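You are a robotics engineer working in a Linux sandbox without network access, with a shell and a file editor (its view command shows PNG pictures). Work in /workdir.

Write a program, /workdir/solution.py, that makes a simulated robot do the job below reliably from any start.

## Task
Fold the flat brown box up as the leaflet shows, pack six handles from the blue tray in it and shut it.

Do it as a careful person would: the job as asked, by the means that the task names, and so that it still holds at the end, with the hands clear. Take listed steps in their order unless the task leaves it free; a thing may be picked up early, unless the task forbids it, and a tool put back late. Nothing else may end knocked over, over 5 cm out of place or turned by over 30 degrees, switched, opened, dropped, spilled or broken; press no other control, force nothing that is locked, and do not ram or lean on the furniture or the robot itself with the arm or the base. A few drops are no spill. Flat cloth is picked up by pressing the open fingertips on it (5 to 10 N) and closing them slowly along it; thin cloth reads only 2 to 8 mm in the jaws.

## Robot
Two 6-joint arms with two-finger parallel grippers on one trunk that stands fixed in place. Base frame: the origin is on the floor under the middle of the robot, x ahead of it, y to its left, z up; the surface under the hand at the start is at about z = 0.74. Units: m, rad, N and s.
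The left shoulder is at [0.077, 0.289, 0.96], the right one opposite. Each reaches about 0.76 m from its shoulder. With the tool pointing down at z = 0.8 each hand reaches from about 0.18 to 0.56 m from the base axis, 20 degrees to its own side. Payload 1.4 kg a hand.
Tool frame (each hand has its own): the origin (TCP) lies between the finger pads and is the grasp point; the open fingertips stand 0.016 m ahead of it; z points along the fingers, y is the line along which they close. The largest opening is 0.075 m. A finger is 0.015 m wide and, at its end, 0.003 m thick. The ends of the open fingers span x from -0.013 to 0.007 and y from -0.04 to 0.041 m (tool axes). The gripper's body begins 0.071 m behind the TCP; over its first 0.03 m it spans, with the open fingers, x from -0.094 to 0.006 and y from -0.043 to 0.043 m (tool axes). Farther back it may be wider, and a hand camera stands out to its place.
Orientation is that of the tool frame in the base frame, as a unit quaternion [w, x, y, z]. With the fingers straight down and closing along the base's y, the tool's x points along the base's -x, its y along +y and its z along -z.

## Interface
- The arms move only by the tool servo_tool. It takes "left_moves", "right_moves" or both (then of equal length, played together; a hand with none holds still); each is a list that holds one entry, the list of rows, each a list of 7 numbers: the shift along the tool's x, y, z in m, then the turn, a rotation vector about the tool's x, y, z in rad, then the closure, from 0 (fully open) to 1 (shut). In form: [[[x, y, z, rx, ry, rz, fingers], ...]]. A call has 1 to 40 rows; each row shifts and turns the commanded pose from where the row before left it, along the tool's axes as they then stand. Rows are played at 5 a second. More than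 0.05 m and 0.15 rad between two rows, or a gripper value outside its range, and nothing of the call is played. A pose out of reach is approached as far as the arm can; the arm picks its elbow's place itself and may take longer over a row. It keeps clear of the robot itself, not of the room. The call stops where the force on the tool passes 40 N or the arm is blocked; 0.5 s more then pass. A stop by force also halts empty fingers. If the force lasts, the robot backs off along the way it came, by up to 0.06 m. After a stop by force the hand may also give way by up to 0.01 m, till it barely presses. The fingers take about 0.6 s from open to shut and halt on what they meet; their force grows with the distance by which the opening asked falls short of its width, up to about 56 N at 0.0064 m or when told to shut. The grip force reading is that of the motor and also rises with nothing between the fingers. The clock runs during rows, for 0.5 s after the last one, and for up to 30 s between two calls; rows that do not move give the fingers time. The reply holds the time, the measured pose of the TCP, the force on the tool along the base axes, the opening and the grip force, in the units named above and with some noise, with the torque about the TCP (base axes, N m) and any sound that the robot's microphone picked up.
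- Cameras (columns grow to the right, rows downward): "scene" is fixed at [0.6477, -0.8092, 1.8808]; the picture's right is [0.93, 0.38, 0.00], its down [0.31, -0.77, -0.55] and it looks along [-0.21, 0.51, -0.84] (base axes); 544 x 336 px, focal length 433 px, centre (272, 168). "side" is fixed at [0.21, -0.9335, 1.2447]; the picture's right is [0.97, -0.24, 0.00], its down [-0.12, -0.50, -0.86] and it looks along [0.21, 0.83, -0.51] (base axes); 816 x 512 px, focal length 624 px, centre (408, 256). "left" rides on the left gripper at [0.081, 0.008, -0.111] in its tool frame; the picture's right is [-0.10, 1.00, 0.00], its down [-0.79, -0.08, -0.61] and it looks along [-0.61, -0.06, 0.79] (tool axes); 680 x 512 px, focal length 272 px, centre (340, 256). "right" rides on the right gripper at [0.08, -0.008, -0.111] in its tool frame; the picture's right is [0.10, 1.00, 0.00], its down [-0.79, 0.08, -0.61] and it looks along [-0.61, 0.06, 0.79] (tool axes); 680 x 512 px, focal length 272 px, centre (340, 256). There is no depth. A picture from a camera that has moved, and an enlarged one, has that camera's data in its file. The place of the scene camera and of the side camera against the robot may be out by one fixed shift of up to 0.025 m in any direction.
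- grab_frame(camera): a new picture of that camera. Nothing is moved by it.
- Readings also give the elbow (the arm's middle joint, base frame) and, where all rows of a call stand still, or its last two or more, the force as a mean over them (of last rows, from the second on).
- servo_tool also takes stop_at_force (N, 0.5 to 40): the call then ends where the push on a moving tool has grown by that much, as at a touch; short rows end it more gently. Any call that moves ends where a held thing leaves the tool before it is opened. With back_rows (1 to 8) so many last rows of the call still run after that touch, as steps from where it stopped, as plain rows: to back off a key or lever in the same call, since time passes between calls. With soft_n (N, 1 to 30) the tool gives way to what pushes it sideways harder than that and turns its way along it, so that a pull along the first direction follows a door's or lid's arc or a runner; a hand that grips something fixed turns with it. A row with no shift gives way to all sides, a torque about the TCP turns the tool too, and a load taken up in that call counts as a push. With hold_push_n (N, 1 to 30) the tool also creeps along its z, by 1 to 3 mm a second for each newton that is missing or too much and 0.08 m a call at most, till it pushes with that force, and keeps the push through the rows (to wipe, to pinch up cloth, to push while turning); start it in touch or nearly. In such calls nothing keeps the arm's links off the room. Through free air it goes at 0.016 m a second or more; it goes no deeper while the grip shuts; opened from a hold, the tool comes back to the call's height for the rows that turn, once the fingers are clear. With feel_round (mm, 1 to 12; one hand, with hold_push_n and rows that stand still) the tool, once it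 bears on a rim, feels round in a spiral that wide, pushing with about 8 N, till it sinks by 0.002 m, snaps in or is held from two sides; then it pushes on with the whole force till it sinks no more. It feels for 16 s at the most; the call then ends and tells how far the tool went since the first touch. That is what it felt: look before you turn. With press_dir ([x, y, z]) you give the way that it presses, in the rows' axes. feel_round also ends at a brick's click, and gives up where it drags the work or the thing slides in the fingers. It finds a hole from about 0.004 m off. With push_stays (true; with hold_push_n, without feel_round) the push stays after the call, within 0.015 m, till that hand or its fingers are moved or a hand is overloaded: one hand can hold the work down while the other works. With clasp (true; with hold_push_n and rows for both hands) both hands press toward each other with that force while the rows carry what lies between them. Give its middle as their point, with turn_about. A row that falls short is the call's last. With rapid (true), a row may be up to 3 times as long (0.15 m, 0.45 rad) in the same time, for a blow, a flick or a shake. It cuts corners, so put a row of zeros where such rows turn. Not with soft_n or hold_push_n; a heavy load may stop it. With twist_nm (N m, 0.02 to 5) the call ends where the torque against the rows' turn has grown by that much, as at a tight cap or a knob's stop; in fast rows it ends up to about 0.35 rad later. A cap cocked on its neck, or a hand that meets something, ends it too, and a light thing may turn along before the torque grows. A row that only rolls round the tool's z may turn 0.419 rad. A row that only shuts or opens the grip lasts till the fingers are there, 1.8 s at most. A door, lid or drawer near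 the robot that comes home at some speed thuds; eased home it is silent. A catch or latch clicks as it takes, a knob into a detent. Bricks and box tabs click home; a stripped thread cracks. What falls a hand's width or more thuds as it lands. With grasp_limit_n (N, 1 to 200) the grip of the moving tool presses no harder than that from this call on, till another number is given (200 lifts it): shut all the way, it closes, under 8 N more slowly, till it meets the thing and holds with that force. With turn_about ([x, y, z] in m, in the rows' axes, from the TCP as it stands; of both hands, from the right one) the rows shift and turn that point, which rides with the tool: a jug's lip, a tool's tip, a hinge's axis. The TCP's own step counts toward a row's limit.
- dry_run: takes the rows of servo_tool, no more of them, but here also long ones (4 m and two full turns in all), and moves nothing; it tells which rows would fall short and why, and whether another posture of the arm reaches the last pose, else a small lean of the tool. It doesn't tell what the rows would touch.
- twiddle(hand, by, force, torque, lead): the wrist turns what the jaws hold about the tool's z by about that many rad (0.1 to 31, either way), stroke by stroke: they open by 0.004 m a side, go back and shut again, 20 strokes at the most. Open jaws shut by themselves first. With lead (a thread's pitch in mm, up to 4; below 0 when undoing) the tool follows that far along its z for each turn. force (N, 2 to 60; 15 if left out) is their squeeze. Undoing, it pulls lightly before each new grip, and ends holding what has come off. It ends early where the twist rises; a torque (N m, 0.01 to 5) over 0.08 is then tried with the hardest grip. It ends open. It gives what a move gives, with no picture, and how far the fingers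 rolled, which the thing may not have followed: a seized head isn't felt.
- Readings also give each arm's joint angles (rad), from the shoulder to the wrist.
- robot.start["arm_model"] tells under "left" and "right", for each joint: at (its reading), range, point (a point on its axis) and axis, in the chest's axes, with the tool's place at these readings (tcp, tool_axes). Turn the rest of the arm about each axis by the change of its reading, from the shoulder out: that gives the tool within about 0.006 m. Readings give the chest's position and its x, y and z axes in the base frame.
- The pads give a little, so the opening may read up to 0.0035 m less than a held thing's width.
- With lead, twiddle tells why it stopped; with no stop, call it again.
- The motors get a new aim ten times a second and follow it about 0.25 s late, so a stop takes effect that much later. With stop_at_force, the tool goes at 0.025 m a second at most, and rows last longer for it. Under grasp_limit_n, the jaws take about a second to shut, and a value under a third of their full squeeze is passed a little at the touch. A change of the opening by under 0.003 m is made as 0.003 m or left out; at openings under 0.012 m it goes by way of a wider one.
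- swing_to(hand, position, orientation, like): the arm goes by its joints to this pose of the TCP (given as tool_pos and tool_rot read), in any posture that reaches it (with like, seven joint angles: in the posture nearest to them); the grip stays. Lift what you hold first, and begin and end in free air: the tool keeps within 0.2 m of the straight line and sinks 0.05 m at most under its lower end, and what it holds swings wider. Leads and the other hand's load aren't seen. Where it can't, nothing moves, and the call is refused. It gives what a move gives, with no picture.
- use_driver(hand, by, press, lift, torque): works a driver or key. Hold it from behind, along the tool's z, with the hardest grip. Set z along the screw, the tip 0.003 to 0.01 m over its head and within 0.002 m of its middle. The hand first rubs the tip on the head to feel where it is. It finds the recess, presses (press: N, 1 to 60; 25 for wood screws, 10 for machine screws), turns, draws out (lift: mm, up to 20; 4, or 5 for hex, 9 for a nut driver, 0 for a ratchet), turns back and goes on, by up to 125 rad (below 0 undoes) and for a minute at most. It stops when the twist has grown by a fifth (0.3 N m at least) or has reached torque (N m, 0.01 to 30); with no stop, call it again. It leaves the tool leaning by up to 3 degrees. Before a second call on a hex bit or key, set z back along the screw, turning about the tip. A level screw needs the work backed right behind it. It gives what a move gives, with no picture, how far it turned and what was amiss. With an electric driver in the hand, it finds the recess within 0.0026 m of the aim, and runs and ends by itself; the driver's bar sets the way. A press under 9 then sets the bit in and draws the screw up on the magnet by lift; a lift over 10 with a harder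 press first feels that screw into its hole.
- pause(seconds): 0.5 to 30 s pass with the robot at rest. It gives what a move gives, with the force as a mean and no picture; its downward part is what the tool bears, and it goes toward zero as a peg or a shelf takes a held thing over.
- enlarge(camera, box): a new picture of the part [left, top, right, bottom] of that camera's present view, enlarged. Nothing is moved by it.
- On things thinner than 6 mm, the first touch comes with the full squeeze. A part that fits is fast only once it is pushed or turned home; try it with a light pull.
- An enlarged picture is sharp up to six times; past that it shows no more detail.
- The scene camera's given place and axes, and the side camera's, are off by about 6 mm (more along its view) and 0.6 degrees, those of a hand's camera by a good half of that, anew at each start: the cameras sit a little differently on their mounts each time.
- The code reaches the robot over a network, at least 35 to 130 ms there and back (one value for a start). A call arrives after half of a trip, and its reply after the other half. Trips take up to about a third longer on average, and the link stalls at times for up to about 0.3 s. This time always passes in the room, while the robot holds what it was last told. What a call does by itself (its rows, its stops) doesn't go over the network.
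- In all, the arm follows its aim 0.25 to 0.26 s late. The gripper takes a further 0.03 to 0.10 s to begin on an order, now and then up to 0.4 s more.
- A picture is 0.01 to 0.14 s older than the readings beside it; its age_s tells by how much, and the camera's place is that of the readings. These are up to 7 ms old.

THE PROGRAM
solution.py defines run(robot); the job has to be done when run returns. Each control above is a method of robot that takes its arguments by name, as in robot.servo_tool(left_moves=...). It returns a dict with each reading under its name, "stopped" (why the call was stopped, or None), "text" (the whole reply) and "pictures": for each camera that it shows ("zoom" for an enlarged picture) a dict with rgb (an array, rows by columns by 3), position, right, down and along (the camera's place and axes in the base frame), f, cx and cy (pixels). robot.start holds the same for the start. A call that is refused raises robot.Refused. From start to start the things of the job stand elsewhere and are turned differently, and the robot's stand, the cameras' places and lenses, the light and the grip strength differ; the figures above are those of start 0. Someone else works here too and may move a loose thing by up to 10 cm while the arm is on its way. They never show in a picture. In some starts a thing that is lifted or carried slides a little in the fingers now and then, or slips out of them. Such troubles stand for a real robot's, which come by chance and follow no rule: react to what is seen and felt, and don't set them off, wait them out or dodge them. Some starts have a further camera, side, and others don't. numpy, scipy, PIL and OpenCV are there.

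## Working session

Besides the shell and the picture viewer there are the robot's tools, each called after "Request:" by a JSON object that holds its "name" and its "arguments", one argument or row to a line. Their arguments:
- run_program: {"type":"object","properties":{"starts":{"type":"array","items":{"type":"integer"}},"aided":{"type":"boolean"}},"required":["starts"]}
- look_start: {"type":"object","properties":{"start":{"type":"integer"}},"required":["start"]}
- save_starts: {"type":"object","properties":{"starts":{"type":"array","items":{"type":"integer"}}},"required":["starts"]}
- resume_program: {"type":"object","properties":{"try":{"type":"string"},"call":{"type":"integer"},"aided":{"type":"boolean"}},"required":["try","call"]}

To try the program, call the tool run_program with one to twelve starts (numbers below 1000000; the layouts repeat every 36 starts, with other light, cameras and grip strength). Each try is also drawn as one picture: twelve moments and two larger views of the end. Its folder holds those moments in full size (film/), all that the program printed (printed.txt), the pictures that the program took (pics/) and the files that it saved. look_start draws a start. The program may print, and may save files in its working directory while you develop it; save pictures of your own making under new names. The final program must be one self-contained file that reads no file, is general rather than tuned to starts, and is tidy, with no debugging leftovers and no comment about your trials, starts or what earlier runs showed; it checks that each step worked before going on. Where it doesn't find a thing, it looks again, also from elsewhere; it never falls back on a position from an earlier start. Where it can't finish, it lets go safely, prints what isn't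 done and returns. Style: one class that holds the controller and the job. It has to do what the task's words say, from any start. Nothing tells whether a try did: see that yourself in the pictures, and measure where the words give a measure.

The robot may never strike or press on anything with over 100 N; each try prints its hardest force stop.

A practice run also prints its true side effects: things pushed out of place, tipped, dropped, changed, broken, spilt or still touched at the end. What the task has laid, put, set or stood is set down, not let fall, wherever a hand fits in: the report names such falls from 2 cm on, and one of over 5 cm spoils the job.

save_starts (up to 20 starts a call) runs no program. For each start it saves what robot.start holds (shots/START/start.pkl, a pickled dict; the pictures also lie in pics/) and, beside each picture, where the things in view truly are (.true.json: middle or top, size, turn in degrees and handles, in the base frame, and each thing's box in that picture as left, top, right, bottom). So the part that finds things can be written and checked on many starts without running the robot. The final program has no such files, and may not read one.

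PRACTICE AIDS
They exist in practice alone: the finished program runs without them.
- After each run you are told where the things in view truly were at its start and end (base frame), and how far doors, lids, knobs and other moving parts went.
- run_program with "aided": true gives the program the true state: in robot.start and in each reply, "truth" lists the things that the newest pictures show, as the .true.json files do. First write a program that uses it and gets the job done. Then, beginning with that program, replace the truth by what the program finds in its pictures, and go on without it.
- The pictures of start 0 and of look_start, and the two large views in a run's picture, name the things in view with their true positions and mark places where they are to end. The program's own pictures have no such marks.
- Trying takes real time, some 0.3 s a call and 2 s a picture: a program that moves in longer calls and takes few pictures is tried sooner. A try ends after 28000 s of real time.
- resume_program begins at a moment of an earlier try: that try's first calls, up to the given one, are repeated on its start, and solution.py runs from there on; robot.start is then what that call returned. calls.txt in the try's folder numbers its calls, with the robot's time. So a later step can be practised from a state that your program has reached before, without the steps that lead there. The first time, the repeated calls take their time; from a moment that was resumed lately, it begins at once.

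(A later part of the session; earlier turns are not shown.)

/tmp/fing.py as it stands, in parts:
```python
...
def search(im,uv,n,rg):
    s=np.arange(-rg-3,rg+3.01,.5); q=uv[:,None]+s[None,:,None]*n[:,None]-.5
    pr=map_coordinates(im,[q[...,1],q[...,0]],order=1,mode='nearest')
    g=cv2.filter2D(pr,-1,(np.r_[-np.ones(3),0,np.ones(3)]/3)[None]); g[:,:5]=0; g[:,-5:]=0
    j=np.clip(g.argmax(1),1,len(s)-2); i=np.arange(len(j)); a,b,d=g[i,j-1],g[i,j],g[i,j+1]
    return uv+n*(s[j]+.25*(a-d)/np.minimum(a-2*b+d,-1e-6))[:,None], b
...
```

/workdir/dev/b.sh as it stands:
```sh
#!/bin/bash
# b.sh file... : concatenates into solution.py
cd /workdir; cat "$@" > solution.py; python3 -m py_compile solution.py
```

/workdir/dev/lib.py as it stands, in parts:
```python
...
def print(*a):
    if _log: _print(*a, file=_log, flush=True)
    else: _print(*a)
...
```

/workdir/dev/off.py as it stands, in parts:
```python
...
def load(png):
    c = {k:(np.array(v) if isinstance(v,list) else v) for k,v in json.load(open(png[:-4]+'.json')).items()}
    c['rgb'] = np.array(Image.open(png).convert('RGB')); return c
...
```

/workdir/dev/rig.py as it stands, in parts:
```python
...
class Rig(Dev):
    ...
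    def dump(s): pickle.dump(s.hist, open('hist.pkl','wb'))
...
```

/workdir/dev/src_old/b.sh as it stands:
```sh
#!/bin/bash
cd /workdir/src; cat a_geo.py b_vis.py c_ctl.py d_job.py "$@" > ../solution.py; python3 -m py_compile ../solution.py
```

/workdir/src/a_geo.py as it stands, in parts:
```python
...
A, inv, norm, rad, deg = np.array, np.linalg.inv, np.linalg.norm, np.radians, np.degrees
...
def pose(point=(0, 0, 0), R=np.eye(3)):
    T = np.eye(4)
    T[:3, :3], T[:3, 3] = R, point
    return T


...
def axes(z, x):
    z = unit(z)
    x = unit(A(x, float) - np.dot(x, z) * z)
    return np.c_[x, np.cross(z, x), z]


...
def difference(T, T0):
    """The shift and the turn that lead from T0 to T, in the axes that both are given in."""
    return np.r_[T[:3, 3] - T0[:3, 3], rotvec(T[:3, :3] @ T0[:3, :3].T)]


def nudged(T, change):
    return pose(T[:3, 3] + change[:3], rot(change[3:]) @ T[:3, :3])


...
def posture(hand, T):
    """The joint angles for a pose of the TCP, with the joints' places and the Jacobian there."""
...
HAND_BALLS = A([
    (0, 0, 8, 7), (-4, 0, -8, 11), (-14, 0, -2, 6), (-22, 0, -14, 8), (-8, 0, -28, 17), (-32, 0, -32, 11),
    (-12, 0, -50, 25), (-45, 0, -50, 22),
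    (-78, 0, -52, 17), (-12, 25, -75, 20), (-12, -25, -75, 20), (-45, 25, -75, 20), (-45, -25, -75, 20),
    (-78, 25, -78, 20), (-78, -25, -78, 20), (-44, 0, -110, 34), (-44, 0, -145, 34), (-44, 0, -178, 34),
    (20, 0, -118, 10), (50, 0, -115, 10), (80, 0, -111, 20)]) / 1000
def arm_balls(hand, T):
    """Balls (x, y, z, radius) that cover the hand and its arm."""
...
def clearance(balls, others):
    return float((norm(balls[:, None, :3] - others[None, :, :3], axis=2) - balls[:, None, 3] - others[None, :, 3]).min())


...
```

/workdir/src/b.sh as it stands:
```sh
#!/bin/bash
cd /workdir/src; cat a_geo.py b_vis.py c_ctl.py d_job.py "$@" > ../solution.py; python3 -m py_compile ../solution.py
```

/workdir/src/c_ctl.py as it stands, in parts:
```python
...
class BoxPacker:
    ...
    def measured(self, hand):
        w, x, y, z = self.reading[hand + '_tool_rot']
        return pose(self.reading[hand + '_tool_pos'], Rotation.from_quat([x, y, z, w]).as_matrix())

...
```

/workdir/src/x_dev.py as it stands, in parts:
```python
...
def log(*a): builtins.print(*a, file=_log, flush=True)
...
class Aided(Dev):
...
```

```bash
cd /workdir; cat src/d_job.py | sed -n 261,500p; cat src/x_dev.py src/e5.py src/e6.py src/e4.py
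```

```text
        stance = self.choose(rolling, ('front', 'rim', 'inner', 'far front ear', 'near front ear'), None)
        jaws = lambda x, z, roll, outer: self.fingers_at('front', stance, x, z, roll, (outer - x) / np.cos(rad(roll)))
        self.hold(holding, rolling.poses(stance))
        front, rim, inner = (self.angles[name] for name in ('front', 'rim', 'inner'))
        curled = rim + inner > 70
        x, z = behind((48.2, 6.8, 45), (front, rim, inner), 25, -40)
        tip, _, width = jaws(-12, 62, -20, 52) if curled else jaws(x + 14, z - 2, -40, x + 14)
        self.approach('left', pose(mm(0, 0 if curled else 20, 40)) @ tip, width)
        self.look('left')
        self.press_on('right', self.grasp['right'], [0, 0, -19])
        self.settle('left', tip)
        if curled:
            for key, inward in (((-20, 58, -22, 36), 1.5), ((-27, 55, -26, 20), 2.5), ((-31, 52, -29, 9), 3.5)):
                self.follow('left', *jaws(*key), A([0, -inward, -1]), grasp_limit_n=50)
        else:
            for angle in (*np.arange(front + 6, 84, 15), 90):
                self.push_front(stance, angle, max(rim, 9), max(inner, 7), 25, np.interp(angle, [20, 90], [-42, -36]), 1.5)
            for _ in range(2):
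                self.push_front(stance, 90, max(rim, 25), max(inner, 10), 23, -36, 5.5)
        for x, z, roll, outer, inward, down in ROLL_OVER[4 * curled:]:
            self.follow('left', *jaws(x, z, roll, outer), A([0, -inward, -down]), 7, grasp_limit_n=50)
        self.note('st', 'left')
        self.follow('left', *jaws(-18.6, 15, 0, 1.4), A([0, -5, -3]), 3, grasp_limit_n=50)
        for width in (15, 12, 9, 13, 8):
            self.grip('left', width, grasp_limit_n=200)
            self.note('clamp', 'left', width)
        self.note('st', 'left')
        self.let_go('left')
        self.let_go('right')
        self.angles.update(front=90, rim=87, inner=93)
        self.look('left', ['front', 'rim', 'inner'])
        self.note('off', 'left')

    # ------------------------------------------------------------ the lid

    def push_lid(self, stance, length, back, lid, short, roll, force):
        """One step with the shut fingers behind the lid, short of a point that lies this far along it."""
        if np.isscalar(force):
            force = force * A([0, np.sin(rad(back + lid)), np.cos(rad(back + lid))])
        self.follow('right', *self.fingers_at('back', stance, *behind((48.2, length), (back, lid), short, roll), roll), A(force))

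    def lid_reaches(self):
        return [self.reach('right', 'back', (0,), (0, -12, 12), ((220, 8, -42), (85, 110, -62), (55, 30, -62), (2, 42, -42), (-45, 52, -42))),
                self.hold_reach('left', ('front',), (0,), (0, -12, 12))]

    def raise_lid(self, later):
        """The left hand tips the box, so that the right one gets under the lid and can fold it up with the back wall."""
        pushing, holding = self.lid_reaches()
        self.arrange([pushing, holding], later, swept=[(0, -305), (0, 95)])
        stance = self.choose(pushing, [NAMES[k] for k in carried_by('back')], None, 1)
        at = lambda x, z, roll=-42: self.fingers_at('back', stance, x, z, roll)
        self.approach('right', raised(at(220, 8)[0], 50), 0)
        self.look('right')
        self.hold(holding)
        self.settle('right', at(220, 8)[0])
        self.go('left', self.aim('left', raised(turn_about(mm(0, 78, 0), [-rad(7), 0, 0]) @ self.grasp['left'], 1)), rest=1)
        self.go('right', *[self.aim('right', at(x, 7)[0]) for x in (205, 190, 174)])
        self.press_on('left', self.grasp['left'], [0, -2, -18])
        for step in ((8, 8, 20, -42, 1), (14, 14, 24, -46, 1), (18, 24, 30, -52, 1), (20, 36, 36, -58, 1), (22, 48, 44, -62, 1),
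                     (20, 54, 65, -62, 1), (18, 56, 85, -62, 1.8), (16, 56, 105, -62, 2.5), (16, 52, 124, -62, 3)):
            self.push_lid(stance, 143.7, *step)
        self.note('st', 'right')
        for x, z, roll, inward, up in ((47, 34, -60, 3, 1.5), (40, 38, -58, 4, 1.5), (31, 40, -54, 4.5, 1), (21, 40, -50, 5, 0.5),
                                       (11, 39, -46, 5, 0), (1, 38, -42, 5, 0), (1, 38, -42, 5, 0)):
            self.follow('right', *at(x, z, roll), A([0, inward, up]))
        self.note('st', 'right')
        self.go('right', *[self.aim('right', at(x, z, -50)[0]) for x, z in ((20, 40), (55, 42), (110, 60), (170, 90), (215, 120))])
        self.let_go('left')
        self.angles.update(back=38, lid=10)
        self.look('left', ['back', 'lid'])
        self.park('right')
        self.note('off', 'left')

    def shut_reaches(self):
        return [self.reach('right', 'back', (0,), (0, -12, 12), ((190, 90, -62), (70, 45, -62), (2, 92, -45), (-45, 52, -42))),
                self.reach('left', 'front', (0,), (0, -12, 12, -22, 22), ((-5, 53, -42), (24, 57, -20), (-12, 57, -20), (-28, 51, -25)))]

    def shut_lid(self):
        """The right hand folds the lid down, while the left one holds the box and then tucks the flap in."""
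        pushing, tucking = self.shut_reaches()
        self.arrange([pushing, tucking])
        stance = self.choose(pushing, [NAMES[k] for k in carried_by('back')], None, 1)
        side = self.choose(tucking, NAMES, pushing.poses(stance))
        rim = lambda x, z, roll: self.fingers_at('front', side, x, z, roll)
        behind_lid = lambda x, z: self.aim('right', self.fingers_at('back', stance, x, z, -62)[0])
        self.approach('left', raised(rim(-4, 53, -42)[0], 45), 0)
        self.look('left')
        self.settle('left', rim(-4, 62, -42)[0])
        self.press_on('left', rim(-4, 53, -42)[0], [0, 0, -14])
        self.note('pinned', 'left')
        back, lid = self.angles['back'], self.angles['lid']
        self.approach('right', self.fingers_at('back', stance, 200, 90, -62)[0], 0)
        x, z = behind((48.2, 45), (back, lid), 0, -100)
        self.go('right', behind_lid(x + 70, z - 12), behind_lid(x + 30, z - 10), behind_lid(x + 8, z - 3), rest=1)
        for b, l, force in ((45, 9, 0.7), (57, 11, 1.2), (69, 14, 1.7), (80, 18, 2.2), (88, 24, 2.5), (89, 38, 3), (89, 52, 3.2)):
            if b > back:
                self.push_lid(stance, 45, b, max(l, lid + (b - back) / 4), 0, np.interp(b, [45, 80], [-62, -45]), force)
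        for l in (61, 67):
            self.push_lid(stance, 45, 89, l, 0, -42, [0, 1.8, -2.8])
        self.note('st', 'right')
        self.go('left', *[self.aim('left', rim(*key)[0]) for key in ((-2, 57, -42), (28, 58, -42), (28, 58, -20))], rest=1)
        for x, inward in ((14, 1), (3, 2), (-6, 3), (-11, 3.5), (-11, 3.5)):
            self.follow('left', *rim(x, 57, -20), A([0, -inward, 0]), 2)
            self.push_lid(stance, 45, 89, 68, 0, -42, [0, 1.5 + inward / 2, -3 - inward * 0.7])
            self.note('st', 'left')
        for l, down in ((78, 8), (88, 11)):
            self.push_lid(stance, 45, 90, l, 0, -42, [0, 2, -down])
            self.note('st', 'right')
        self.go('left', *[self.aim('left', rim(*key)[0]) for key in ((0, 60, -20), (20, 70, -25), (15, 110, -25))], rest=1)
        self.push_lid(stance, 45, 90, 90, 0, -42, [0, 0, -8])
        self.note('st', 'right')
        self.go('left', *[self.aim('left', rim(-28, z, -25)[0]) for z in (105, 85, 72)])
        self.press_on('left', rim(-28, 51, -25)[0], [0, 0, -9])
        self.go('right', self.aim('right', raised(self.tip('right'), 8)), self.aim('right', pose(mm(0, -110, 70)) @ self.tip('right')))
        self.lift_off('left', 110)
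        self.doubt(5, 2)
        self.angles.update(back=88, lid=90, flap=88)
        self.look('left', ['back', 'lid', 'flap'])
        self.park('right')
        self.note('off', 'left')

    # ------------------------------------------------------------ the handles

    def over_handle(self, centre, heading, pitch):
        """The tip pose (box frame) that holds a handle at this place and heading (base frame)."""
        R = rot(UP * heading) @ rot([0, -rad(pitch), 0]) @ axes(-UP, [-1, 0, 0])
        return inv(self.B) @ pose(centre, R) @ pose([0, 0, 0.004])

    def pick_reach(self, hand, handle):
        ways = [(handle[3] + np.pi * k, turn, pitch) for k in (-1, 0, 1) for turn in (0, -12, 12) for pitch in (0, 12, 24, 35, 43)]
        tip = lambda way: self.over_handle(handle[:3], way[0] + rad(way[1]), way[2])
        return Reach(hand, ways, lambda way: [tip(way), raised(tip(way), 55)], lambda way: way[2] / 400 + abs(way[1]) / 300)

    def put_reach(self, hand, slot, pitches):
        tip = lambda pitch: self.over_handle(move(self.B, mm(*slot, 17.5)), self.state[-1], pitch)
        return Reach(hand, pitches, lambda pitch: [tip(pitch), raised(tip(pitch), 60)], lambda pitch: abs(pitch - pitches[0]) / 200)

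    def pack_handle(self, handle, slot):
        """Takes a handle and lays it down at its place in the box. Gives the hand that did it."""
        pitches = lambda pitch: [pitch] + [p for p in (pitch - 12, pitch + 12) if -1 < p < 37]
        plans = []
        for hand in HANDS:
            reach = self.pick_reach(hand, handle)
            for pitch in (0, 12, 24, 35, 43):
                take = self.rate(reach._replace(options=[way for way in reach.options if way[2] == pitch]), avoid=None)
                put = self.rate(self.put_reach(hand, slot, pitches(pitch)), avoid=None)
                plans.append((take[0] + put[0] + 0.03 * (hand == 'left'), hand, take[1], put[1], take[2:], put[2:]))
        _, hand, way, pitch, *rooms = max(plans, key=lambda plan: plan[0])
        self.note('plan', None, hand, np.round(handle, 3), slot, way[1:], pitch, np.round(rooms, 3).ravel())
        self.park(HANDS[hand == 'left'])
        grasp = lambda: self.over_handle(handle[:3], way[0] + rad(way[1]), way[2])
        self.approach(hand, raised(grasp(), 55) @ pose(mm(0, 0, -15)), 60)
        near = [found for found in self.see_handles(hand) if norm(found[:2] - handle[:2]) < 0.03]
        if not near:
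            return hand
        turn = (near[0][3] - handle[3] + np.pi / 2) % np.pi - np.pi / 2
        handle, way = near[0], (way[0] + turn, *way[1:])
        inside = (abs(move(inv(self.B), handle[:3])[:2]) < [0.085, 0.075]).all()
        self.grip(hand, 38 if inside else 56)
        self.settle(hand, raised(grasp(), 26))
        self.settle(hand, grasp())
        self.grip(hand, 0, grasp_limit_n=25)
        self.note('took', hand)
        holding = lambda: 22 < self.gap(hand) < 33
        if holding():
            lay = self.put_reach(hand, slot, [pitch]).poses
            self.lift_off(hand, 30)
            self.approach(hand, lay(pitch)[1], 0, TABLE + 0.085)
            self.look(hand)
        if holding():
            self.settle(hand, raised(lay(pitch)[0], 34))
            self.go(hand, *[self.aim(hand, raised(lay(pitch)[0], z)) for z in (24, 15, 8, 4, 0, -3)], rest=1)
            self.note('put', hand)
        self.grip(hand, 34, rest=1)
        self.lift_off(hand, 60)
        return hand

    def pack(self):
        hand, loose = 'left', []
        for _ in range(16):
            stowed, astray = self.contents(hand)
            if len(stowed) >= 6:
                return
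            loose = loose or self.search_handles()
            slot = max(SLOTS, key=lambda slot: min([0.028] + [norm(move(self.B, mm(*slot, 0))[:2] - found[:2]) for found in stowed]))
            self.arrange([self.put_reach('left', slot, (0, 12, 24, 35))], self.shut_reaches())
            hand = self.pack_handle(astray[0] if astray else loose.pop(0), slot)
            self.note('save')
        raise Unfinished('not all six handles are in the box')

    # ------------------------------------------------------------ the job

    def repeat(self, failure, tries, done, step, *arguments):
        """Does a step until it shows as done; where the box is not as expected, lets go and looks for it first."""
        while not done():
            tries -= 1
            if tries < 0:
                raise Unfinished(failure)
            try:
                step(*arguments)
            except Lost:
                self.note('lost', None)
                self.clear()
                self.find_box()
            self.note('save')

    def clear(self):
        """Lets go of the box and takes both hands away."""
        for hand in HANDS:
            if self.tip(hand)[2, 3] < 0.06:
                self.let_go(hand)
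        for hand in HANDS:
            self.park(hand)

    def fold(self):
        ears = [side + end for end in (' front ear', ' back ear') for side in ('far', 'near')]
        up = lambda name, angle=UPRIGHT: lambda: self.angles[name] > angle
        for name in ('far side', 'near side'):
            self.repeat('the %s wall does not stay up' % name, 10, up(name), self.stroke, name, 167,
                        [self.stroke_reach('near side')] + [self.ear_reach(ear) for ear in ears])
        for k, name in enumerate(ears):
            self.repeat('the %s does not stay in' % name, 5, up(name, 87), self.twist_ear, name, [self.ear_reach(ear) for ear in ears[k + 1:]])
        wings = [self.stroke_reach(name) for name in ('far wing', 'near wing')]
        self.repeat('the front wall is not raised', 4, up('front', 30), self.raise_front, self.roll_reaches())
        self.repeat('the front wall is not locked', 5, up('front', 80), self.roll_front, wings + self.lid_reaches())
        self.park('left')
        for name in ('far wing', 'near wing'):
            self.repeat('the %s does not stay up' % name, 10, up(name), self.stroke, name, 167, wings + self.lid_reaches())
        self.repeat('the flap is not creased', 5, up('flap', 42), self.stroke, 'flap', 105, self.lid_reaches())
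        self.repeat('the back wall is not raised', 4, up('back', 25), self.raise_lid, self.shut_reaches() + [self.put_reach('left', slot, (0, 12, 24, 35)) for slot in SLOTS[::3]])

    def shut(self):
        self.repeat('the lid is not shut', 5, lambda: self.angles['back'] + self.angles['lid'] > 173, self.shut_lid)


import os, pickle, builtins, time, traceback
np.set_printoptions(precision=4, suppress=True, linewidth=200)
_log = open('log.txt', 'w')
def log(*a): builtins.print(*a, file=_log, flush=True)
TN = {'front wall':'front','wall top':'rim','inner wall':'inner','back wall':'back','lid':'lid','lid flap':'flap','left side':'far side','right side':'near side','left front ear':'far front ear','right front ear':'near front ear','left back ear':'far back ear','right back ear':'near back ear','left lid wing':'far wing','right lid wing':'near wing'}
NT = {v: k for k, v in TN.items()}
short = lambda k: ''.join(w[0] for w in k.split()) if ' ' in k else k
class Spy:
    def __init__(s, robot): s.r = robot; s.start = robot.start; s.Refused = robot.Refused; s.things = {}; s.handles = []; s.fresh = set(); s.n = 0; s.take(robot.start)
    def take(s, r):
        for t in r.get('truth') or []: s.things[t['name'].replace('flat brown box', 'B').strip()] = t
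        fresh = {t['name'].replace('flat brown box', 'B').strip() for t in r.get('truth') or []}
        if 'B lid' in fresh and 'B back wall' not in fresh and 'B' in s.things and s.things['B']['tilt'] < 2:
            p = move(inv(place_pose(s.place())), s.things['B lid']['pivot'])
            s.things['B back wall'] = dict(now=round(float(deg(np.arctan2(p[2] - 0.0012, -p[1] - 0.0765))), 1))
        if fresh: s.fresh = fresh
        if r.get('truth'): s.handles = [t for t in r['truth'] if t['name'] == 'handle']
        odd = [l for l in r.get('text','').split('\n') if not l.startswith(('left_','right_','clock','chest')) and 'joints allow' not in l and 'stops so far' not in l and l.strip()]
        if odd and 'left_tool_pos' in r and s.n: log('   NOTE', s.n, ' | '.join(odd)[:170])
        return r
    def __getattr__(s, name):
        def call(**kw):
            r = getattr(s.r, name)(**kw); s.n += 1
            return s.take(r)
        return call
    def angles(s): return {n: s.things.get('B '+k, {}).get('now', 0.) for k, n in TN.items()}
    def place(s): b = s.things['B']; return A([b['centre'][0], b['centre'][1], rad(b['yaw'] % 360 - 180)])
class Dev(BoxPacker):
    shots = (); quiet = (); cam = 'scene'; size = 0.35; dump = True
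    def __init__(s, robot):
        spy = Spy(robot); resumed = spy.start.get('clock', 1) > 0
        if 'left_tool_pos' not in spy.start: spy.start = spy.pause(seconds=0.5)
        super().__init__(spy); s.cams = {}; s.shown = {}; s.resumed = resumed; s.t0 = time.time()
        if resumed:
            d = pickle.load(open(open('/workdir/dev/resume.txt').read().strip(), 'rb')); spy.things = d.pop('things') | spy.things; spy.n += d.pop('n')
            for k, v in d.items(): setattr(s, k, v)
    KEEP = 'command width trim local angles mount state cover grasp extra free table_edge'.split()
    def save(s):
        pickle.dump({k: getattr(s, k) for k in s.KEEP if hasattr(s, k)} | dict(things=s.robot.things, n=s.robot.n), open('ck_%d.pkl' % s.robot.n, 'wb'))
        log('-- ck', s.robot.n, 'real %.0f' % (time.time() - s.t0))
    def see(s, P=(0, 0, 20), size=None, cam=None):
        size, cam = size or s.size, cam or s.cam
        if cam not in s.cams: s.cams[cam] = s.robot.start.get('pictures', {}).get(cam) or s.robot.grab_frame(camera=cam)['pictures'][cam]
        c = s.cams[cam]; P = move(s.B, A(P) / 1000); u, v = pixels(c, camera_pose(c), P); w = size * c['f'] / ((P - c['position']) @ c['along']) / 2
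        H, W = c['rgb'].shape[:2]; hh = w * H / W; u = np.clip(u, w, W - w); v = np.clip(v, hh, H - hh)
        s.robot.enlarge(camera=cam, box=[int(b) for b in (u - w, v - hh, u + w, v + hh)])
    def note(s, tag, hand=None, *words):
        if tag == 'save': return s.save()
        if tag == 'survey': cv2.imwrite("map_%d.png" % s.robot.n, np.uint8(np.clip(128 + s.free[::-1, ::-1] * 3000, 0, 255) * (s.free[::-1, ::-1] > 0)))
        if tag in s.quiet: return
        if tag == 'choose' or hand not in HANDS: return log('  ', tag, hand or '', *words)
        if tag in s.shots: s.see(s.tip(hand)[:3, 3] * 1000)
        T = s.tip(hand); w = s.gap(hand); e = T[:3, 1] * w / 2; p = T[:3, 3] * 1000; r = lambda v: ' '.join('%.0f' % a for a in v)
        F = s.B[:3, :3].T @ A(s.reading[hand + '_wrist_force'])
        log('%-7s' % tag, hand[0], '#%d' % s.robot.n, *words, '[%s|%s]' % (r(p - e), r(p + e)) if w > 1 else '[%s]' % r(p), 'F', r(F), 'gap %.1f g %.0f' % (w, s.reading[hand + '_grasp_force']) if w > 1 else '',
            s.truth() if tag in s.shots or tag == 'off' else '')
    def truth(s):
        if 'B' not in s.robot.things: return ''
        p = s.robot.place(); now = s.robot.angles(); old, s.shown = s.shown, {k: v if abs(v - s.shown.get(k, 0)) > 1.5 else s.shown.get(k, 0) for k, v in now.items()}
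        return 'box %.0f %.0f %.0f t%.0f ' % (p[0] * 1000, p[1] * 1000, deg(p[2]), s.robot.things['B']['tilt']) + ' '.join('%s=%.0f' % (short(k), v) for k, v in now.items() if abs(v - old.get(k, 0)) > 1.5)
    def record(s, kind, hand, view, **more):
        if s.dump: pickle.dump(dict(kind=kind, hand=hand, picture={k: view[k] for k in 'position right down along f cx cy'.split()}, png=cv2.imencode('.png', view['rgb'])[1], reading={k: v for k, v in s.reading.items() if k not in ('pictures', 'truth')},
                    mount=s.mount, state=s.state, cover=s.cover, angles=s.angles, things=s.robot.things, fresh=s.robot.fresh, handles=s.robot.handles, **more), open('look_%04d.pkl' % s.robot.n, 'wb'))
def guard(f):
    def run(robot):
        try: f(robot)
        except Unfinished as e: log('UNFINISHED', e)
        except Exception: log(traceback.format_exc())
    return run
class Aided(Dev):
    def look(s, hand, hinges=(), rough=False):
        view = s.picture(hand)
        if 'B' not in s.robot.fresh or any('B ' + NT[h] not in s.robot.fresh for h in hinges):
            fresh = s.robot.fresh; s.robot.grab_frame(camera='scene'); s.robot.fresh |= fresh
        s.record('look', hand, view, hinges=hinges, rough=rough); p = s.robot.place()
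        far = norm(p[:2] - s.state[-3:-1])
        if far > 0.012 or abs(p[2] - s.state[-1]) > 0.05: s.doubt(10, 4); log('   jump', np.round((p - s.state[-3:]) * [1000, 1000, 57])); s.state[-3:] = p
        if far > 0.03: raise Lost
        f = s.fit(hand, view, s.state[-3:], s.robot.angles(), {n: 1.0 for n in HINGES}, (30, 20, 12, 8, 5, 3, 3) if rough else (12, 8, 5, 3, 3))
        if f is None or f['share'] < 0.6: log('   BAD LOOK', f and f['share']); s.angles = s.robot.angles(); return
        s.accept(hand, f)
    def find_box(s):
        s.robot.grab_frame(camera='scene'); s.doubt(5, 2); s.state[-3:] = s.robot.place(); s.angles = s.robot.angles()
        s.approach('right', pose(mm(0, 0, 150), axes(-UP, [-1, 0, 0])), 75); s.look('right', rough=True)
    def known(s): return [A([*t['centre'], rad((t['yaw'] + 180) % 180 - 90)]) for t in s.robot.handles]
    def see_handles(s, hand):
        view = s.picture(hand); s.record('handles', hand, view); off = np.r_[s.state[-3:-1] - s.robot.place()[:2], 0, 0]
        return [h + off for h in s.known()]
    def inside(s, h): return (abs(move(inv(s.B), h[:3])[:2]) < [0.085, 0.075]).all()
    def contents(s, hand):
        s.approach(hand, pose(mm(25, 0, 105), rot([0, -rad(15), 0]) @ axes(-UP, [-1, 0, 0])), 75); s.look(hand)
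        H = [h for h in s.see_handles(hand) if s.inside(h)]; log('   inside', *[np.round(np.r_[move(inv(s.B), h[:3]) * 1000, deg(h[3] - s.state[-1])]) for h in H])
        return H, []
    def search_handles(s):
        s.park('right'); s.overlook('left', 0.42, 0.12, 15)
        return sorted([h for h in s.see_handles('left') if not s.inside(h)], key=lambda h: h[0])
    def begin(s):
        s.start_estimate(s.robot.place(), [0.002, 0.002, 0.01]); s.park('left'); s.calibrate(); s.survey(); s.save()
@guard
def run(robot):
    d = Aided(robot); d.shots = ('st',); d.quiet = ('planted', 'shut')
    if not d.resumed: d.begin()
    d.fold(); d.pack(); d.shut(); d.clear(); d.wait(5); d.see(); log('END', d.truth())
SQ, SQW, ROLLS = 17, 60, (5, 12, 19, 25, 29)
@guard
def run(robot):
    d = Aided(robot); d.shots = ('st',); d.quiet = ('follow', 'choose'); d.size = 0.25
    if not d.resumed: d.begin()
    for k in ('far side', 'near side'): d.repeat('x', 2, lambda: d.angles[k] > 79, d.fold_side, k, [])
@guard
def run(robot):
    d = Aided(robot); d.load('ajar'); d.robot.n=586
    d.cam='scene'; d.mute=('front','rim','inner','far side','near side','far front ear','near front ear')
    d.shots=('st',)
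    stance = (0,-1,0)
    def show(*a):
        d.see((0,0,50),0.3,'scene'); log(*a,d.truth())
    ls=(0,1,0)
    rim=lambda x,z: d.fingers_at('front',ls,x,z,-42)
    ex={'left':np.zeros(3),'right':A([0,0.,0])}
    def push(b,l,fy,fz,roll=-42,r=43):
        d.extra=ex['right']
        d.follow('right',*d.fingers_at('back',stance,*behind((48.2,r),(b,l),0,roll),roll),A([0,fy,-fz]),2); ex['right']=d.extra
    def nudge(x,z,F,fz=0):
        d.extra=ex['left']; d.follow('left',*rim(x,z),A([0,-F,-fz]),2); ex['left']=d.extra
    push(90,66,1.6,2.2)
    d.go('left',d.aim('left',rim(0,60)[0]),d.aim('left',rim(0,82)[0]),rest=1); d.note('x','left'); show('unpress')
    for x,F in ((-12,.5),(-19,1.2)): nudge(x,82,F); show('nudge')
    push(88,76,1,3.5)
    for x,z in ((-17,73),(-14,64),(-12,57)): nudge(x,z,1.3,.3); show('down')
    push(88,84,0.7,4.3); show()
    d.go('left',d.aim('left',rim(15,70)[0]),d.aim('left',rim(40,110)[0]),rest=1); show()
    for l in (90,90): push(90,l,0.5,5); show(l)
    d.save('closing')
    T=lambda z: d.fingers_at('front',ls,-25,z,-30)[0]
    d.go('left',d.aim('left',T(100)),*[d.aim('left',T(z)) for z in (80,70,62,56,51,47)],*[d.aim('left',T(51),[0,0,-f]) for f in (5,9,12,12)])
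    show('pressed'); d.note('x','left')
    d.go('right',d.aim('right',raised(d.tip('right'),8)),d.aim('right',pose(mm(0,-100,60))@d.tip('right')))
    d.wait(10); show('held'); d.save('pressed')
    for z in (54,60,70,85,110): d.go('left',d.aim('left',T(z)),rest=2); show(z)
    d.wait(20); show('later')
```

```bash
cd /workdir; ls runs | tr '\n' ' ' | cut -c1-1500; echo; head -c 2500 runs/011_start0/printed.txt; echo; grep -h NOTE runs/064_start*/log.txt | cut -c10-220 | sed 's/^ *[0-9]* //' | sort | uniq -c | sort -rn | head
```

```text
002_start0 003_start0 004_start0 005_start12 006_start12 007_start12 008_start12 009_start12 010_start14 011_start14 012_start14 013_start12 014_start12 015_start12 016_start12 017_start12 018_start12 019_start12 020_start12 021_start12 022_start12 023_start0 023_start10 024_start0 024_start10 024_start15 024_start18 024_start5 024_start7 025_start0 025_start5 026_start5 027_start5 028_start5 029_start5 030_start5 031_start5 032_start5 033_start5 034_start5 035_start5 036_start5 037_start5 038_start5 039_start5 040_start5 041_start5 042_start5 043_start5 044_start5 045_start5 046_start5 047_start5 048_start5 049_start5 050_start5 051_start5 052_start5 053_start5 054_start5 055_start5 056_start5 057_start5 058_start0 058_start1 058_start4 058_start5 059_start5 060_start0 061_start0 062_start0 063_start0 064_start0 064_start2 064_start3 064_start7 


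      4 stopped in row 11 (left hand): the arm was blocked (hand on something outside); the commanded pose is now the measured one
      2 right hand out of reach, approached as far as the arm can: row 2 (row 2: the arm would meet the other arm; short by 0.015 m and 0.052 rad) | the right forearm leant on so
      2 right hand out of reach, approached as far as the arm can: row 1 (row 1: the arm would meet the other arm; short by 0.032 m and 0.087 rad)
      2 right hand out of reach, approached as far as the arm can: row 1 (row 1: the arm would meet the other arm; short by 0.013 m and 0.087 rad)
      2 right hand out of reach, approached as far as the arm can: row 1 (row 1: the arm would meet the other arm; short by 0.011 m and 0.122 rad)
      2 right hand out of reach, approached as far as the arm can: row 1 (row 1: the arm would meet the other arm; short by 0.007 m and 0.122 rad)
      2 left hand out of reach, approached as far as the arm can: row 1 (row 1: the arm would meet the other arm; short by 0.039 m and 0.0 rad)
      1 stopped in row 2 (right hand): the force on the tool passed its limit at 59 N (the readings are from after the stop); the commanded pose is now the measured one
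      1 stopped in row 2 (right hand): the force on the tool passed its limit at 40 N (the readings are from after the stop); the commanded pose is now the measured one
      1 stopped in row 13 (right hand): the force on the tool passed its limit at 40 N (the readings are from after the stop); the commanded pose is now the measured onehead: cannot open 'runs/011_start0/printed.txt' for reading: No such file or directory
```

```bash
cd /workdir; cat > src/e7.py <<'EOF'
@guard
def run(robot):
    d = Aided(robot); rng = np.random.default_rng(int(robot.start['left_tool_pos'][0]*1e4)); out = []
    def row(hand, T): return [*map(float, difference(inv(d.measured(hand)) @ T, np.eye(4))), 0.5]
    def rnd(hand, c):
        while 1:
            lean = rng.normal(size=2) * 0.35 + ([0.15, -0.3] if hand == 'left' else [0.15, 0])
            h = rng.uniform(-np.pi, np.pi)
            T = pose(c + np.r_[rng.normal(size=2) * 0.05, rng.uniform(0, 0.06)], axes([*lean, -1], [np.cos(h), np.sin(h), 0]))
            if posture(hand, T)['room'] > 0.12: return T
    while len(out) < 500:
        c = A([rng.uniform(0.33, 0.48), rng.uniform(-0.2, -0.03), 0.76])
        L, R = rnd('left', c + [0, 0.05, 0]), rnd('right', c - [0, 0.05, 0])
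        cl = clearance(arm_balls('left', L), arm_balls('right', R))
        if not -0.015 < cl < 0.06: continue
        try: r = robot.dry_run(left_moves=[[row('left', L)]], right_moves=[[row('right', R)]])
        except robot.Refused as e: log('refused', e); break
        out.append((L, R, cl, r['text']))
        if len(out) < 6: log(round(cl, 3), r['text'][:400])
    pickle.dump(out, open('pairs.pkl', 'wb'))
EOF
bash src/b.sh x_dev.py e7.py
```

```text
(no output)
```

Request:
{"name": "run_program", "arguments": {
  "starts": [0,5],
  "aided": true
}}

```text
start 0: the program ran to its end; ended at 51 s after 500 calls; force stops 0; side effects: none; picture: runs/065_start0/film.png
truly, at the start (base frame, m): flat brown box middle [0.385, -0.231, 0.741], turned -180.0 degrees; handle middle [0.368, 0.07, 0.757], turned 73.0 degrees; flat brown box inside top [0.385, -0.233, 0.743], turned -180.0 degrees; handle middle [0.399, 0.135, 0.757], turned 63.0 degrees; handle middle [0.445, 0.034, 0.757], turned 62.0 degrees; handle middle [0.476, 0.099, 0.757], turned 70.0 degrees; handle middle [0.553, 0.063, 0.757], turned 59.0 degrees; handle middle [0.522, -0.002, 0.757], turned 69.0 degrees; flat brown box right front ear middle [0.274, -0.13, 0.741], turned to -0.0 degrees (shut 90.0, open 0.0); flat brown box front wall middle [0.384, -0.131, 0.741], turned to -0.0 degrees (shut 90.0, open 0.0); flat brown box wall top middle [0.384, -0.103, 0.741], turned to -0.0 degrees (shut 90.0, open 0.0); flat brown box inner wall middle [0.384, -0.076, 0.741], turned to 0.0 degrees (shut 90.0, open 0.0); flat brown box right side middle [0.274, -0.232, 0.741], turned to 0.0 degrees (shut 90.0, open 0.0); blue tray middle [0.46, 0.066, 0.746], turned 65.0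 degrees; flat brown box left front ear middle [0.495, -0.128, 0.741], turned to -0.0 degrees (shut 90.0, open 0.0); flat brown box right back ear middle [0.275, -0.332, 0.741], turned to 0.0 degrees (shut 90.0, open 0.0)
truly, at the end (base frame, m): flat brown box middle [0.385, -0.231, 0.741], turned -180.0 degrees; handle middle [0.368, 0.07, 0.757], turned 73.0 degrees; flat brown box inside top [0.385, -0.233, 0.743], turned -180.0 degrees; handle middle [0.399, 0.135, 0.757], turned 63.0 degrees; handle middle [0.445, 0.034, 0.757], turned 62.0 degrees; handle middle [0.476, 0.099, 0.757], turned 70.0 degrees; handle middle [0.553, 0.063, 0.757], turned 59.0 degrees; handle middle [0.522, -0.002, 0.757], turned 69.0 degrees; flat brown box right front ear middle [0.274, -0.13, 0.741], turned to -0.0 degrees (shut 90.0, open 0.0); flat brown box front wall middle [0.384, -0.131, 0.741], turned to -0.0 degrees (shut 90.0, open 0.0); flat brown box wall top middle [0.384, -0.103, 0.741], turned to -0.0 degrees (shut 90.0, open 0.0); flat brown box inner wall middle [0.384, -0.076, 0.741], turned to 0.0 degrees (shut 90.0, open 0.0); flat brown box right side middle [0.274, -0.232, 0.741], turned to 0.0 degrees (shut 90.0, open 0.0); blue tray middle [0.46, 0.066, 0.746], turned 65.0 degrees; flat brown box left front ear middle [0.495, -0.128, 0.741], turned to -0.0 degrees (shut 90.0, open 0.0); flat brown box right back ear middle [0.275, -0.332, 0.741], turned to 0.0 degrees (shut 90.0, open 0.0)
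truly, parts that move: flat brown box right front ear turns from 90 (shut) to 0 (open) degrees: -0 at the start, -0 to -0 on the way, -0 at the end; flat brown box front wall turns from 90 (shut) to 0 (open) degrees: -0 at the start, -0 to -0 on the way, -0 at the end; flat brown box wall top turns from 90 (shut) to 0 (open) degrees: -0 at the start, -0 to -0 on the way, -0 at the end; flat brown box inner wall turns from 90 (shut) to 0 (open) degrees: 0 at the start, 0 to 0 on the way, 0 at the end; flat brown box right side turns from 90 (shut) to 0 (open) degrees: 0 at the start, 0 to 0 on the way, 0 at the end; flat brown box left front ear turns from 90 (shut) to 0 (open) degrees: -0 at the start, -0 to -0 on the way, -0 at the end; flat brown box right back ear turns from 90 (shut) to 0 (open) degrees: 0 at the start, 0 to 0 on the way, 0 at the end

start 5: the program ran to its end; ended at 60 s after 500 calls; force stops 0; side effects: none; picture: runs/065_start5/film.png
truly, at the start (base frame, m): flat brown box middle [0.43, -0.17, 0.741], turned 180.0 degrees; handle middle [0.514, 0.126, 0.757], turned -80.0 degrees; flat brown box inside top [0.43, -0.172, 0.743], turned 180.0 degrees; handle middle [0.333, 0.162, 0.757], turned -74.0 degrees; handle middle [0.499, 0.197, 0.757], turned -70.0 degrees; handle middle [0.416, 0.179, 0.757], turned -81.0 degrees; handle middle [0.431, 0.109, 0.757], turned -73.0 degrees; handle middle [0.348, 0.091, 0.757], turned -84.0 degrees; flat brown box right front ear middle [0.32, -0.067, 0.741], turned to -0.0 degrees (shut 90.0, open 0.0); flat brown box right side middle [0.319, -0.17, 0.741], turned to 0.0 degrees (shut 90.0, open 0.0); flat brown box front wall middle [0.43, -0.069, 0.741], turned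 to -0.0 degrees (shut 90.0, open 0.0); flat brown box wall top middle [0.43, -0.042, 0.741], turned to -0.0 degrees (shut 90.0, open 0.0); flat brown box inner wall middle [0.43, -0.015, 0.741], turned to 0.0 degrees (shut 90.0, open 0.0); flat brown box right back ear middle [0.319, -0.27, 0.741], turned to 0.0 degrees (shut 90.0, open 0.0); flat brown box back wall middle [0.43, -0.271, 0.741], turned to -0.0 degrees (shut 90.0, open 0.0); flat brown box left front ear middle [0.541, -0.068, 0.741], turned to -0.0 degrees (shut 90.0, open 0.0)
truly, at the end (base frame, m): flat brown box middle [0.43, -0.17, 0.741], turned 180.0 degrees; handle middle [0.514, 0.126, 0.757], turned -80.0 degrees; flat brown box inside top [0.43, -0.172, 0.743], turned 180.0 degrees; handle middle [0.333, 0.162, 0.757], turned -74.0 degrees; handle middle [0.499, 0.197, 0.757], turned -70.0 degrees; handle middle [0.416, 0.179, 0.757], turned -81.0 degrees; handle middle [0.431, 0.109, 0.757], turned -73.0 degrees; handle middle [0.348, 0.091, 0.757], turned -84.0 degrees; flat brown box right front ear middle [0.32, -0.067, 0.741], turned to -0.0 degrees (shut 90.0, open 0.0); flat brown box right side middle [0.319, -0.17, 0.741], turned to 0.0 degrees (shut 90.0, open 0.0); flat brown box front wall middle [0.43, -0.069, 0.741], turned to -0.0 degrees (shut 90.0, open 0.0); flat brown box wall top middle [0.43, -0.042, 0.741], turned to -0.0 degrees (shut 90.0, open 0.0); flat brown box inner wall middle [0.43, -0.015, 0.741], turned to 0.0 degrees (shut 90.0, open 0.0); flat brown box right back ear middle [0.319, -0.27, 0.741], turned to 0.0 degrees (shut 90.0, open 0.0); flat brown box back wall middle [0.43, -0.271, 0.741], turned to -0.0 degrees (shut 90.0, open 0.0); flat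 brown box left front ear middle [0.541, -0.068, 0.741], turned to -0.0 degrees (shut 90.0, open 0.0)
truly, parts that move: flat brown box right front ear turns from 90 (shut) to 0 (open) degrees: -0 at the start, -0 to -0 on the way, -0 at the end; flat brown box right side turns from 90 (shut) to 0 (open) degrees: 0 at the start, 0 to 0 on the way, 0 at the end; flat brown box front wall turns from 90 (shut) to 0 (open) degrees: -0 at the start, -0 to -0 on the way, -0 at the end; flat brown box wall top turns from 90 (shut) to 0 (open) degrees: -0 at the start, -0 to -0 on the way, -0 at the end; flat brown box inner wall turns from 90 (shut) to 0 (open) degrees: 0 at the start, 0 to 0 on the way, 0 at the end; flat brown box right back ear turns from 90 (shut) to 0 (open) degrees: 0 at the start, 0 to 0 on the way, 0 at the end; flat brown box back wall turns from 90 (shut) to 0 (open) degrees: -0 at the start, -0 to -0 on the way, -0 at the end; flat brown box left front ear turns from 90 (shut) to 0 (open) degrees: -0 at the start, -0 to -0 on the way, -0 at the end
```

```bash
cd /workdir; head -c 1500 runs/065_start0/log.txt; cat > /tmp/p.py <<'EOF'
import pickle, numpy as np, collections, re
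D = sum([pickle.load(open('/workdir/runs/065_start%d/pairs.pkl'%s,'rb')) for s in (0,5)], [])
cl = np.array([d[2] for d in D]); hit = np.array(['other arm' in d[3] for d in D])
for a in range(-15, 60, 5):
    m = (cl*1000>=a)&(cl*1000<a+5); print(a, m.sum(), round(hit[m].mean(),2))
print(collections.Counter(re.sub(r'[-\d.]+','#',d[3])[:200] for d in D).most_common(8))
EOF
python3 /tmp/p.py
```

```text
-0.015 left hand would fall short: row 1 (row 1: the arm would meet the other arm; short by 0.22 m and 1.257 rad; no clear posture reaches the last pose from here; it does with the tool turned by [-0.471, 0.0, -0.209] rad about the base axes)
right hand would fall short: row 1 (row 1: the arm would meet the other arm; short by 0.124 m and 1.536 rad; another posture of the arm reaches the last pose)
-0.008 every row is in reach
0.024 every row is in reach
0.053 every row is in reach
-0.009 left hand would fall short: row 1 (row 1: the arm would meet the other arm; short by 0.036 m and 0.192 rad; no clear posture reaches the last pose from here; it does with the tool turned by [0.07, -0.209, 0.14] rad about the base axes)
-15 76 0.66
-10 81 0.63
-5 67 0.48
0 93 0.46
5 82 0.35
10 69 0.26
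15 74 0.27
20 71 0.14
25 56 0.16
30 78 0.1
35 50 0.04
40 53 0.04
45 62 0.1
50 53 0.08
55 35 0.06
[('every row is in reach', 701), ('left hand would fall short: row # (row #: the arm would meet the other arm; short by # m and # rad; no clear posture reaches the last pose from here; it does with the tool turned by [#, #, #] rad abou', 138), ('left hand would fall short: row # (row #: the arm would meet the other arm; short by # m and # rad; another posture of the arm reaches the last pose)\nright hand would fall short: row # (row #: the arm', 71), ('left hand would fall short: row # (row #: the arm would meet the other arm; short by # m and # rad; another posture of the arm reaches the last pose)', 27), ('left hand would fall short: row # (row #: the arm would meet the other arm; short by # m and # rad; no clear posture reaches the last pose from here)', 20), ('left hand would fall short: row # (row #: the arm would meet the other arm; short by # m and # rad; no clear posture reaches the last pose from here)\nright hand would fall short: row # (row #: the arm', 15), ('right hand would fall short: row # (row #: the arm would meet the other arm; short by # m and # rad; another posture of the arm reaches the last pose)', 11), ("left hand would fall short: row # (row #: the arm would meet the robot's body; short by # m and # rad; no clear posture reaches the last pose from here; it does with the tool turned by [#, #, #] rad a", 7)]
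```

```bash
cd /workdir; cat > /tmp/p.py <<'EOF'
import pickle, numpy as np, collections, re
exec(open('/workdir/src/a_geo.py').read())
S=[]
for s in (0,5):
    st = pickle.load(open('/workdir/shots/%d/start.pkl'%s,'rb'))
    def meas(h):
        w,x,y,z = st[h+'_tool_rot']; return pose(st[h+'_tool_pos'], Rotation.from_quat([x,y,z,w]).as_matrix())
    for L,R,cl,t in pickle.load(open('/workdir/runs/065_start%d/pairs.pkl'%s,'rb')):
        if 'body' in t or ('short' in t and 'other arm' not in t): continue
        cs=[]; BB=[]
        for k in np.linspace(0.2,1,13):
            a=arm_balls('left',nudged(meas('left'),difference(L,meas('left'))*k)); b=arm_balls('right',nudged(meas('right'),difference(R,meas('right'))*k))
            cs.append(clearance(a,b)); BB.append((a,b))
        m=re.search(r'short by ([\d.]+) m',t)
        S.append((min(cs),cl,'other arm' in t,float(m.group(1)) if m else 0,np.array(BB)))
pickle.dump(S,open('/tmp/S.pkl','wb'))
cl=np.array([s[0] for s in S]); hit=np.array([s[2] for s in S])
for a in range(-30, 60, 5):
    m = (cl*1000>=a)&(cl*1000<a+5); print(a, m.sum(), round(hit[m].mean(),2))
c=collections.Counter()
for s in S:
    if s[2] and s[0]>0.008:
        B=s[4]; d=norm(B[:,0,:,None,:3]-B[:,1,None,:,:3],axis=3)-B[:,0,:,None,3]-B[:,1,None,:,3]
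        k,i,j=np.unravel_index(d.argmin(),d.shape); c[i]+=1; c[j]+=1
print(c.most_common(), len(HAND_BALLS))
c=collections.Counter()
for s in S:
    if not s[2] and s[0]<0:
        B=s[4]; d=norm(B[:,0,:,None,:3]-B[:,1,None,:,:3],axis=3)-B[:,0,:,None,3]-B[:,1,None,:,3]
        k,i,j=np.unravel_index(d.argmin(),d.shape); c[i]+=1; c[j]+=1
print(c.most_common())
EOF
python3 /tmp/p.py | sed 's/np.int64//g'
```

```text
-30 19 0.53
-25 22 0.73
-20 31 0.71
-15 62 0.61
-10 78 0.58
-5 68 0.49
0 81 0.33
5 84 0.31
10 62 0.21
15 61 0.11
20 54 0.0
25 59 0.02
30 61 0.02
35 50 0.0
40 37 0.0
45 41 0.0
50 39 0.0
55 25 0.0
[((21), 25), ((13), 7), ((17), 5), ((20), 3), ((14), 3), ((10), 3), ((16), 3), ((22), 3), ((9), 2), ((23), 2), ((12), 2), ((28), 2), ((8), 1), ((5), 1), ((11), 1), ((6), 1)] 21
[((20), 89), ((13), 38), ((14), 31), ((8), 25), ((9), 10), ((12), 8), ((10), 7), ((15), 6), ((21), 6), ((11), 5), ((6), 4), ((16), 3), ((7), 3), ((17), 2), ((1), 2), ((18), 1), ((22), 1), ((27), 1), ((19), 1), ((23), 1)]
```

```bash
cd /workdir; cat > /tmp/q.py <<'EOF'
import pickle, numpy as np
from scipy.optimize import minimize
norm=np.linalg.norm
S=pickle.load(open('/tmp/S.pkl','rb'))
hit=np.array([s[2] for s in S]); 
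D=np.array([(norm(s[4][:,0,:,None,:3]-s[4][:,1,None,:,:3],axis=3)-s[4][:,0,:,None,3]-s[4][:,1,None,:,3]).min(0) for s in S])*1000
n=D.shape[1]
def f(x):
    d=D-x[None,:,None]-x[None,None,:]
    m=d.min((1,2),keepdims=True); e=np.exp(-(d-m)/1.5); Z=e.sum((1,2),keepdims=True); c=(m-1.5*np.log(Z))[:,0,0]; w=e/Z
    y=np.where(hit,1,-1); z=-y*c/4
    L=np.logaddexp(0,-z).sum()+ (x**2).sum()/2/10**2
    g=-(1/(1+np.exp(z)))*y/4
    return L,(g[:,None]*(w.sum(1)+w.sum(2))).sum(0)+x/100
r=minimize(f,np.zeros(n),jac=True,method='L-BFGS-B'); print(np.round(r.x),r.fun)
cl=(D-r.x[None,:,None]-r.x[None,None,:]).min((1,2))
for a in range(-30, 40, 5):
    m = (cl>=a)&(cl<a+5); print(a, m.sum(), round(hit[m].mean(),2))
EOF
python3 /tmp/q.py
```

```text
[ -4.  -8.  -4.  -2.  -7.  10.  -6. -15. -15.  -6.   2. -11.  -3. -15.
 -11. -10.   1.   3.  -2.  -2. -15.   9.  -6.  18.  -0.  -0.  -3.  -6.
   5.   0.  -0.   0.   2.   0.] 224.9051443845081
-30 17 1.0
-25 26 1.0
-20 27 0.93
-15 41 0.98
-10 55 0.91
-5 54 0.7
0 69 0.25
5 52 0.15
10 57 0.04
15 64 0.08
20 63 0.05
25 54 0.0
30 53 0.0
35 49 0.0
```

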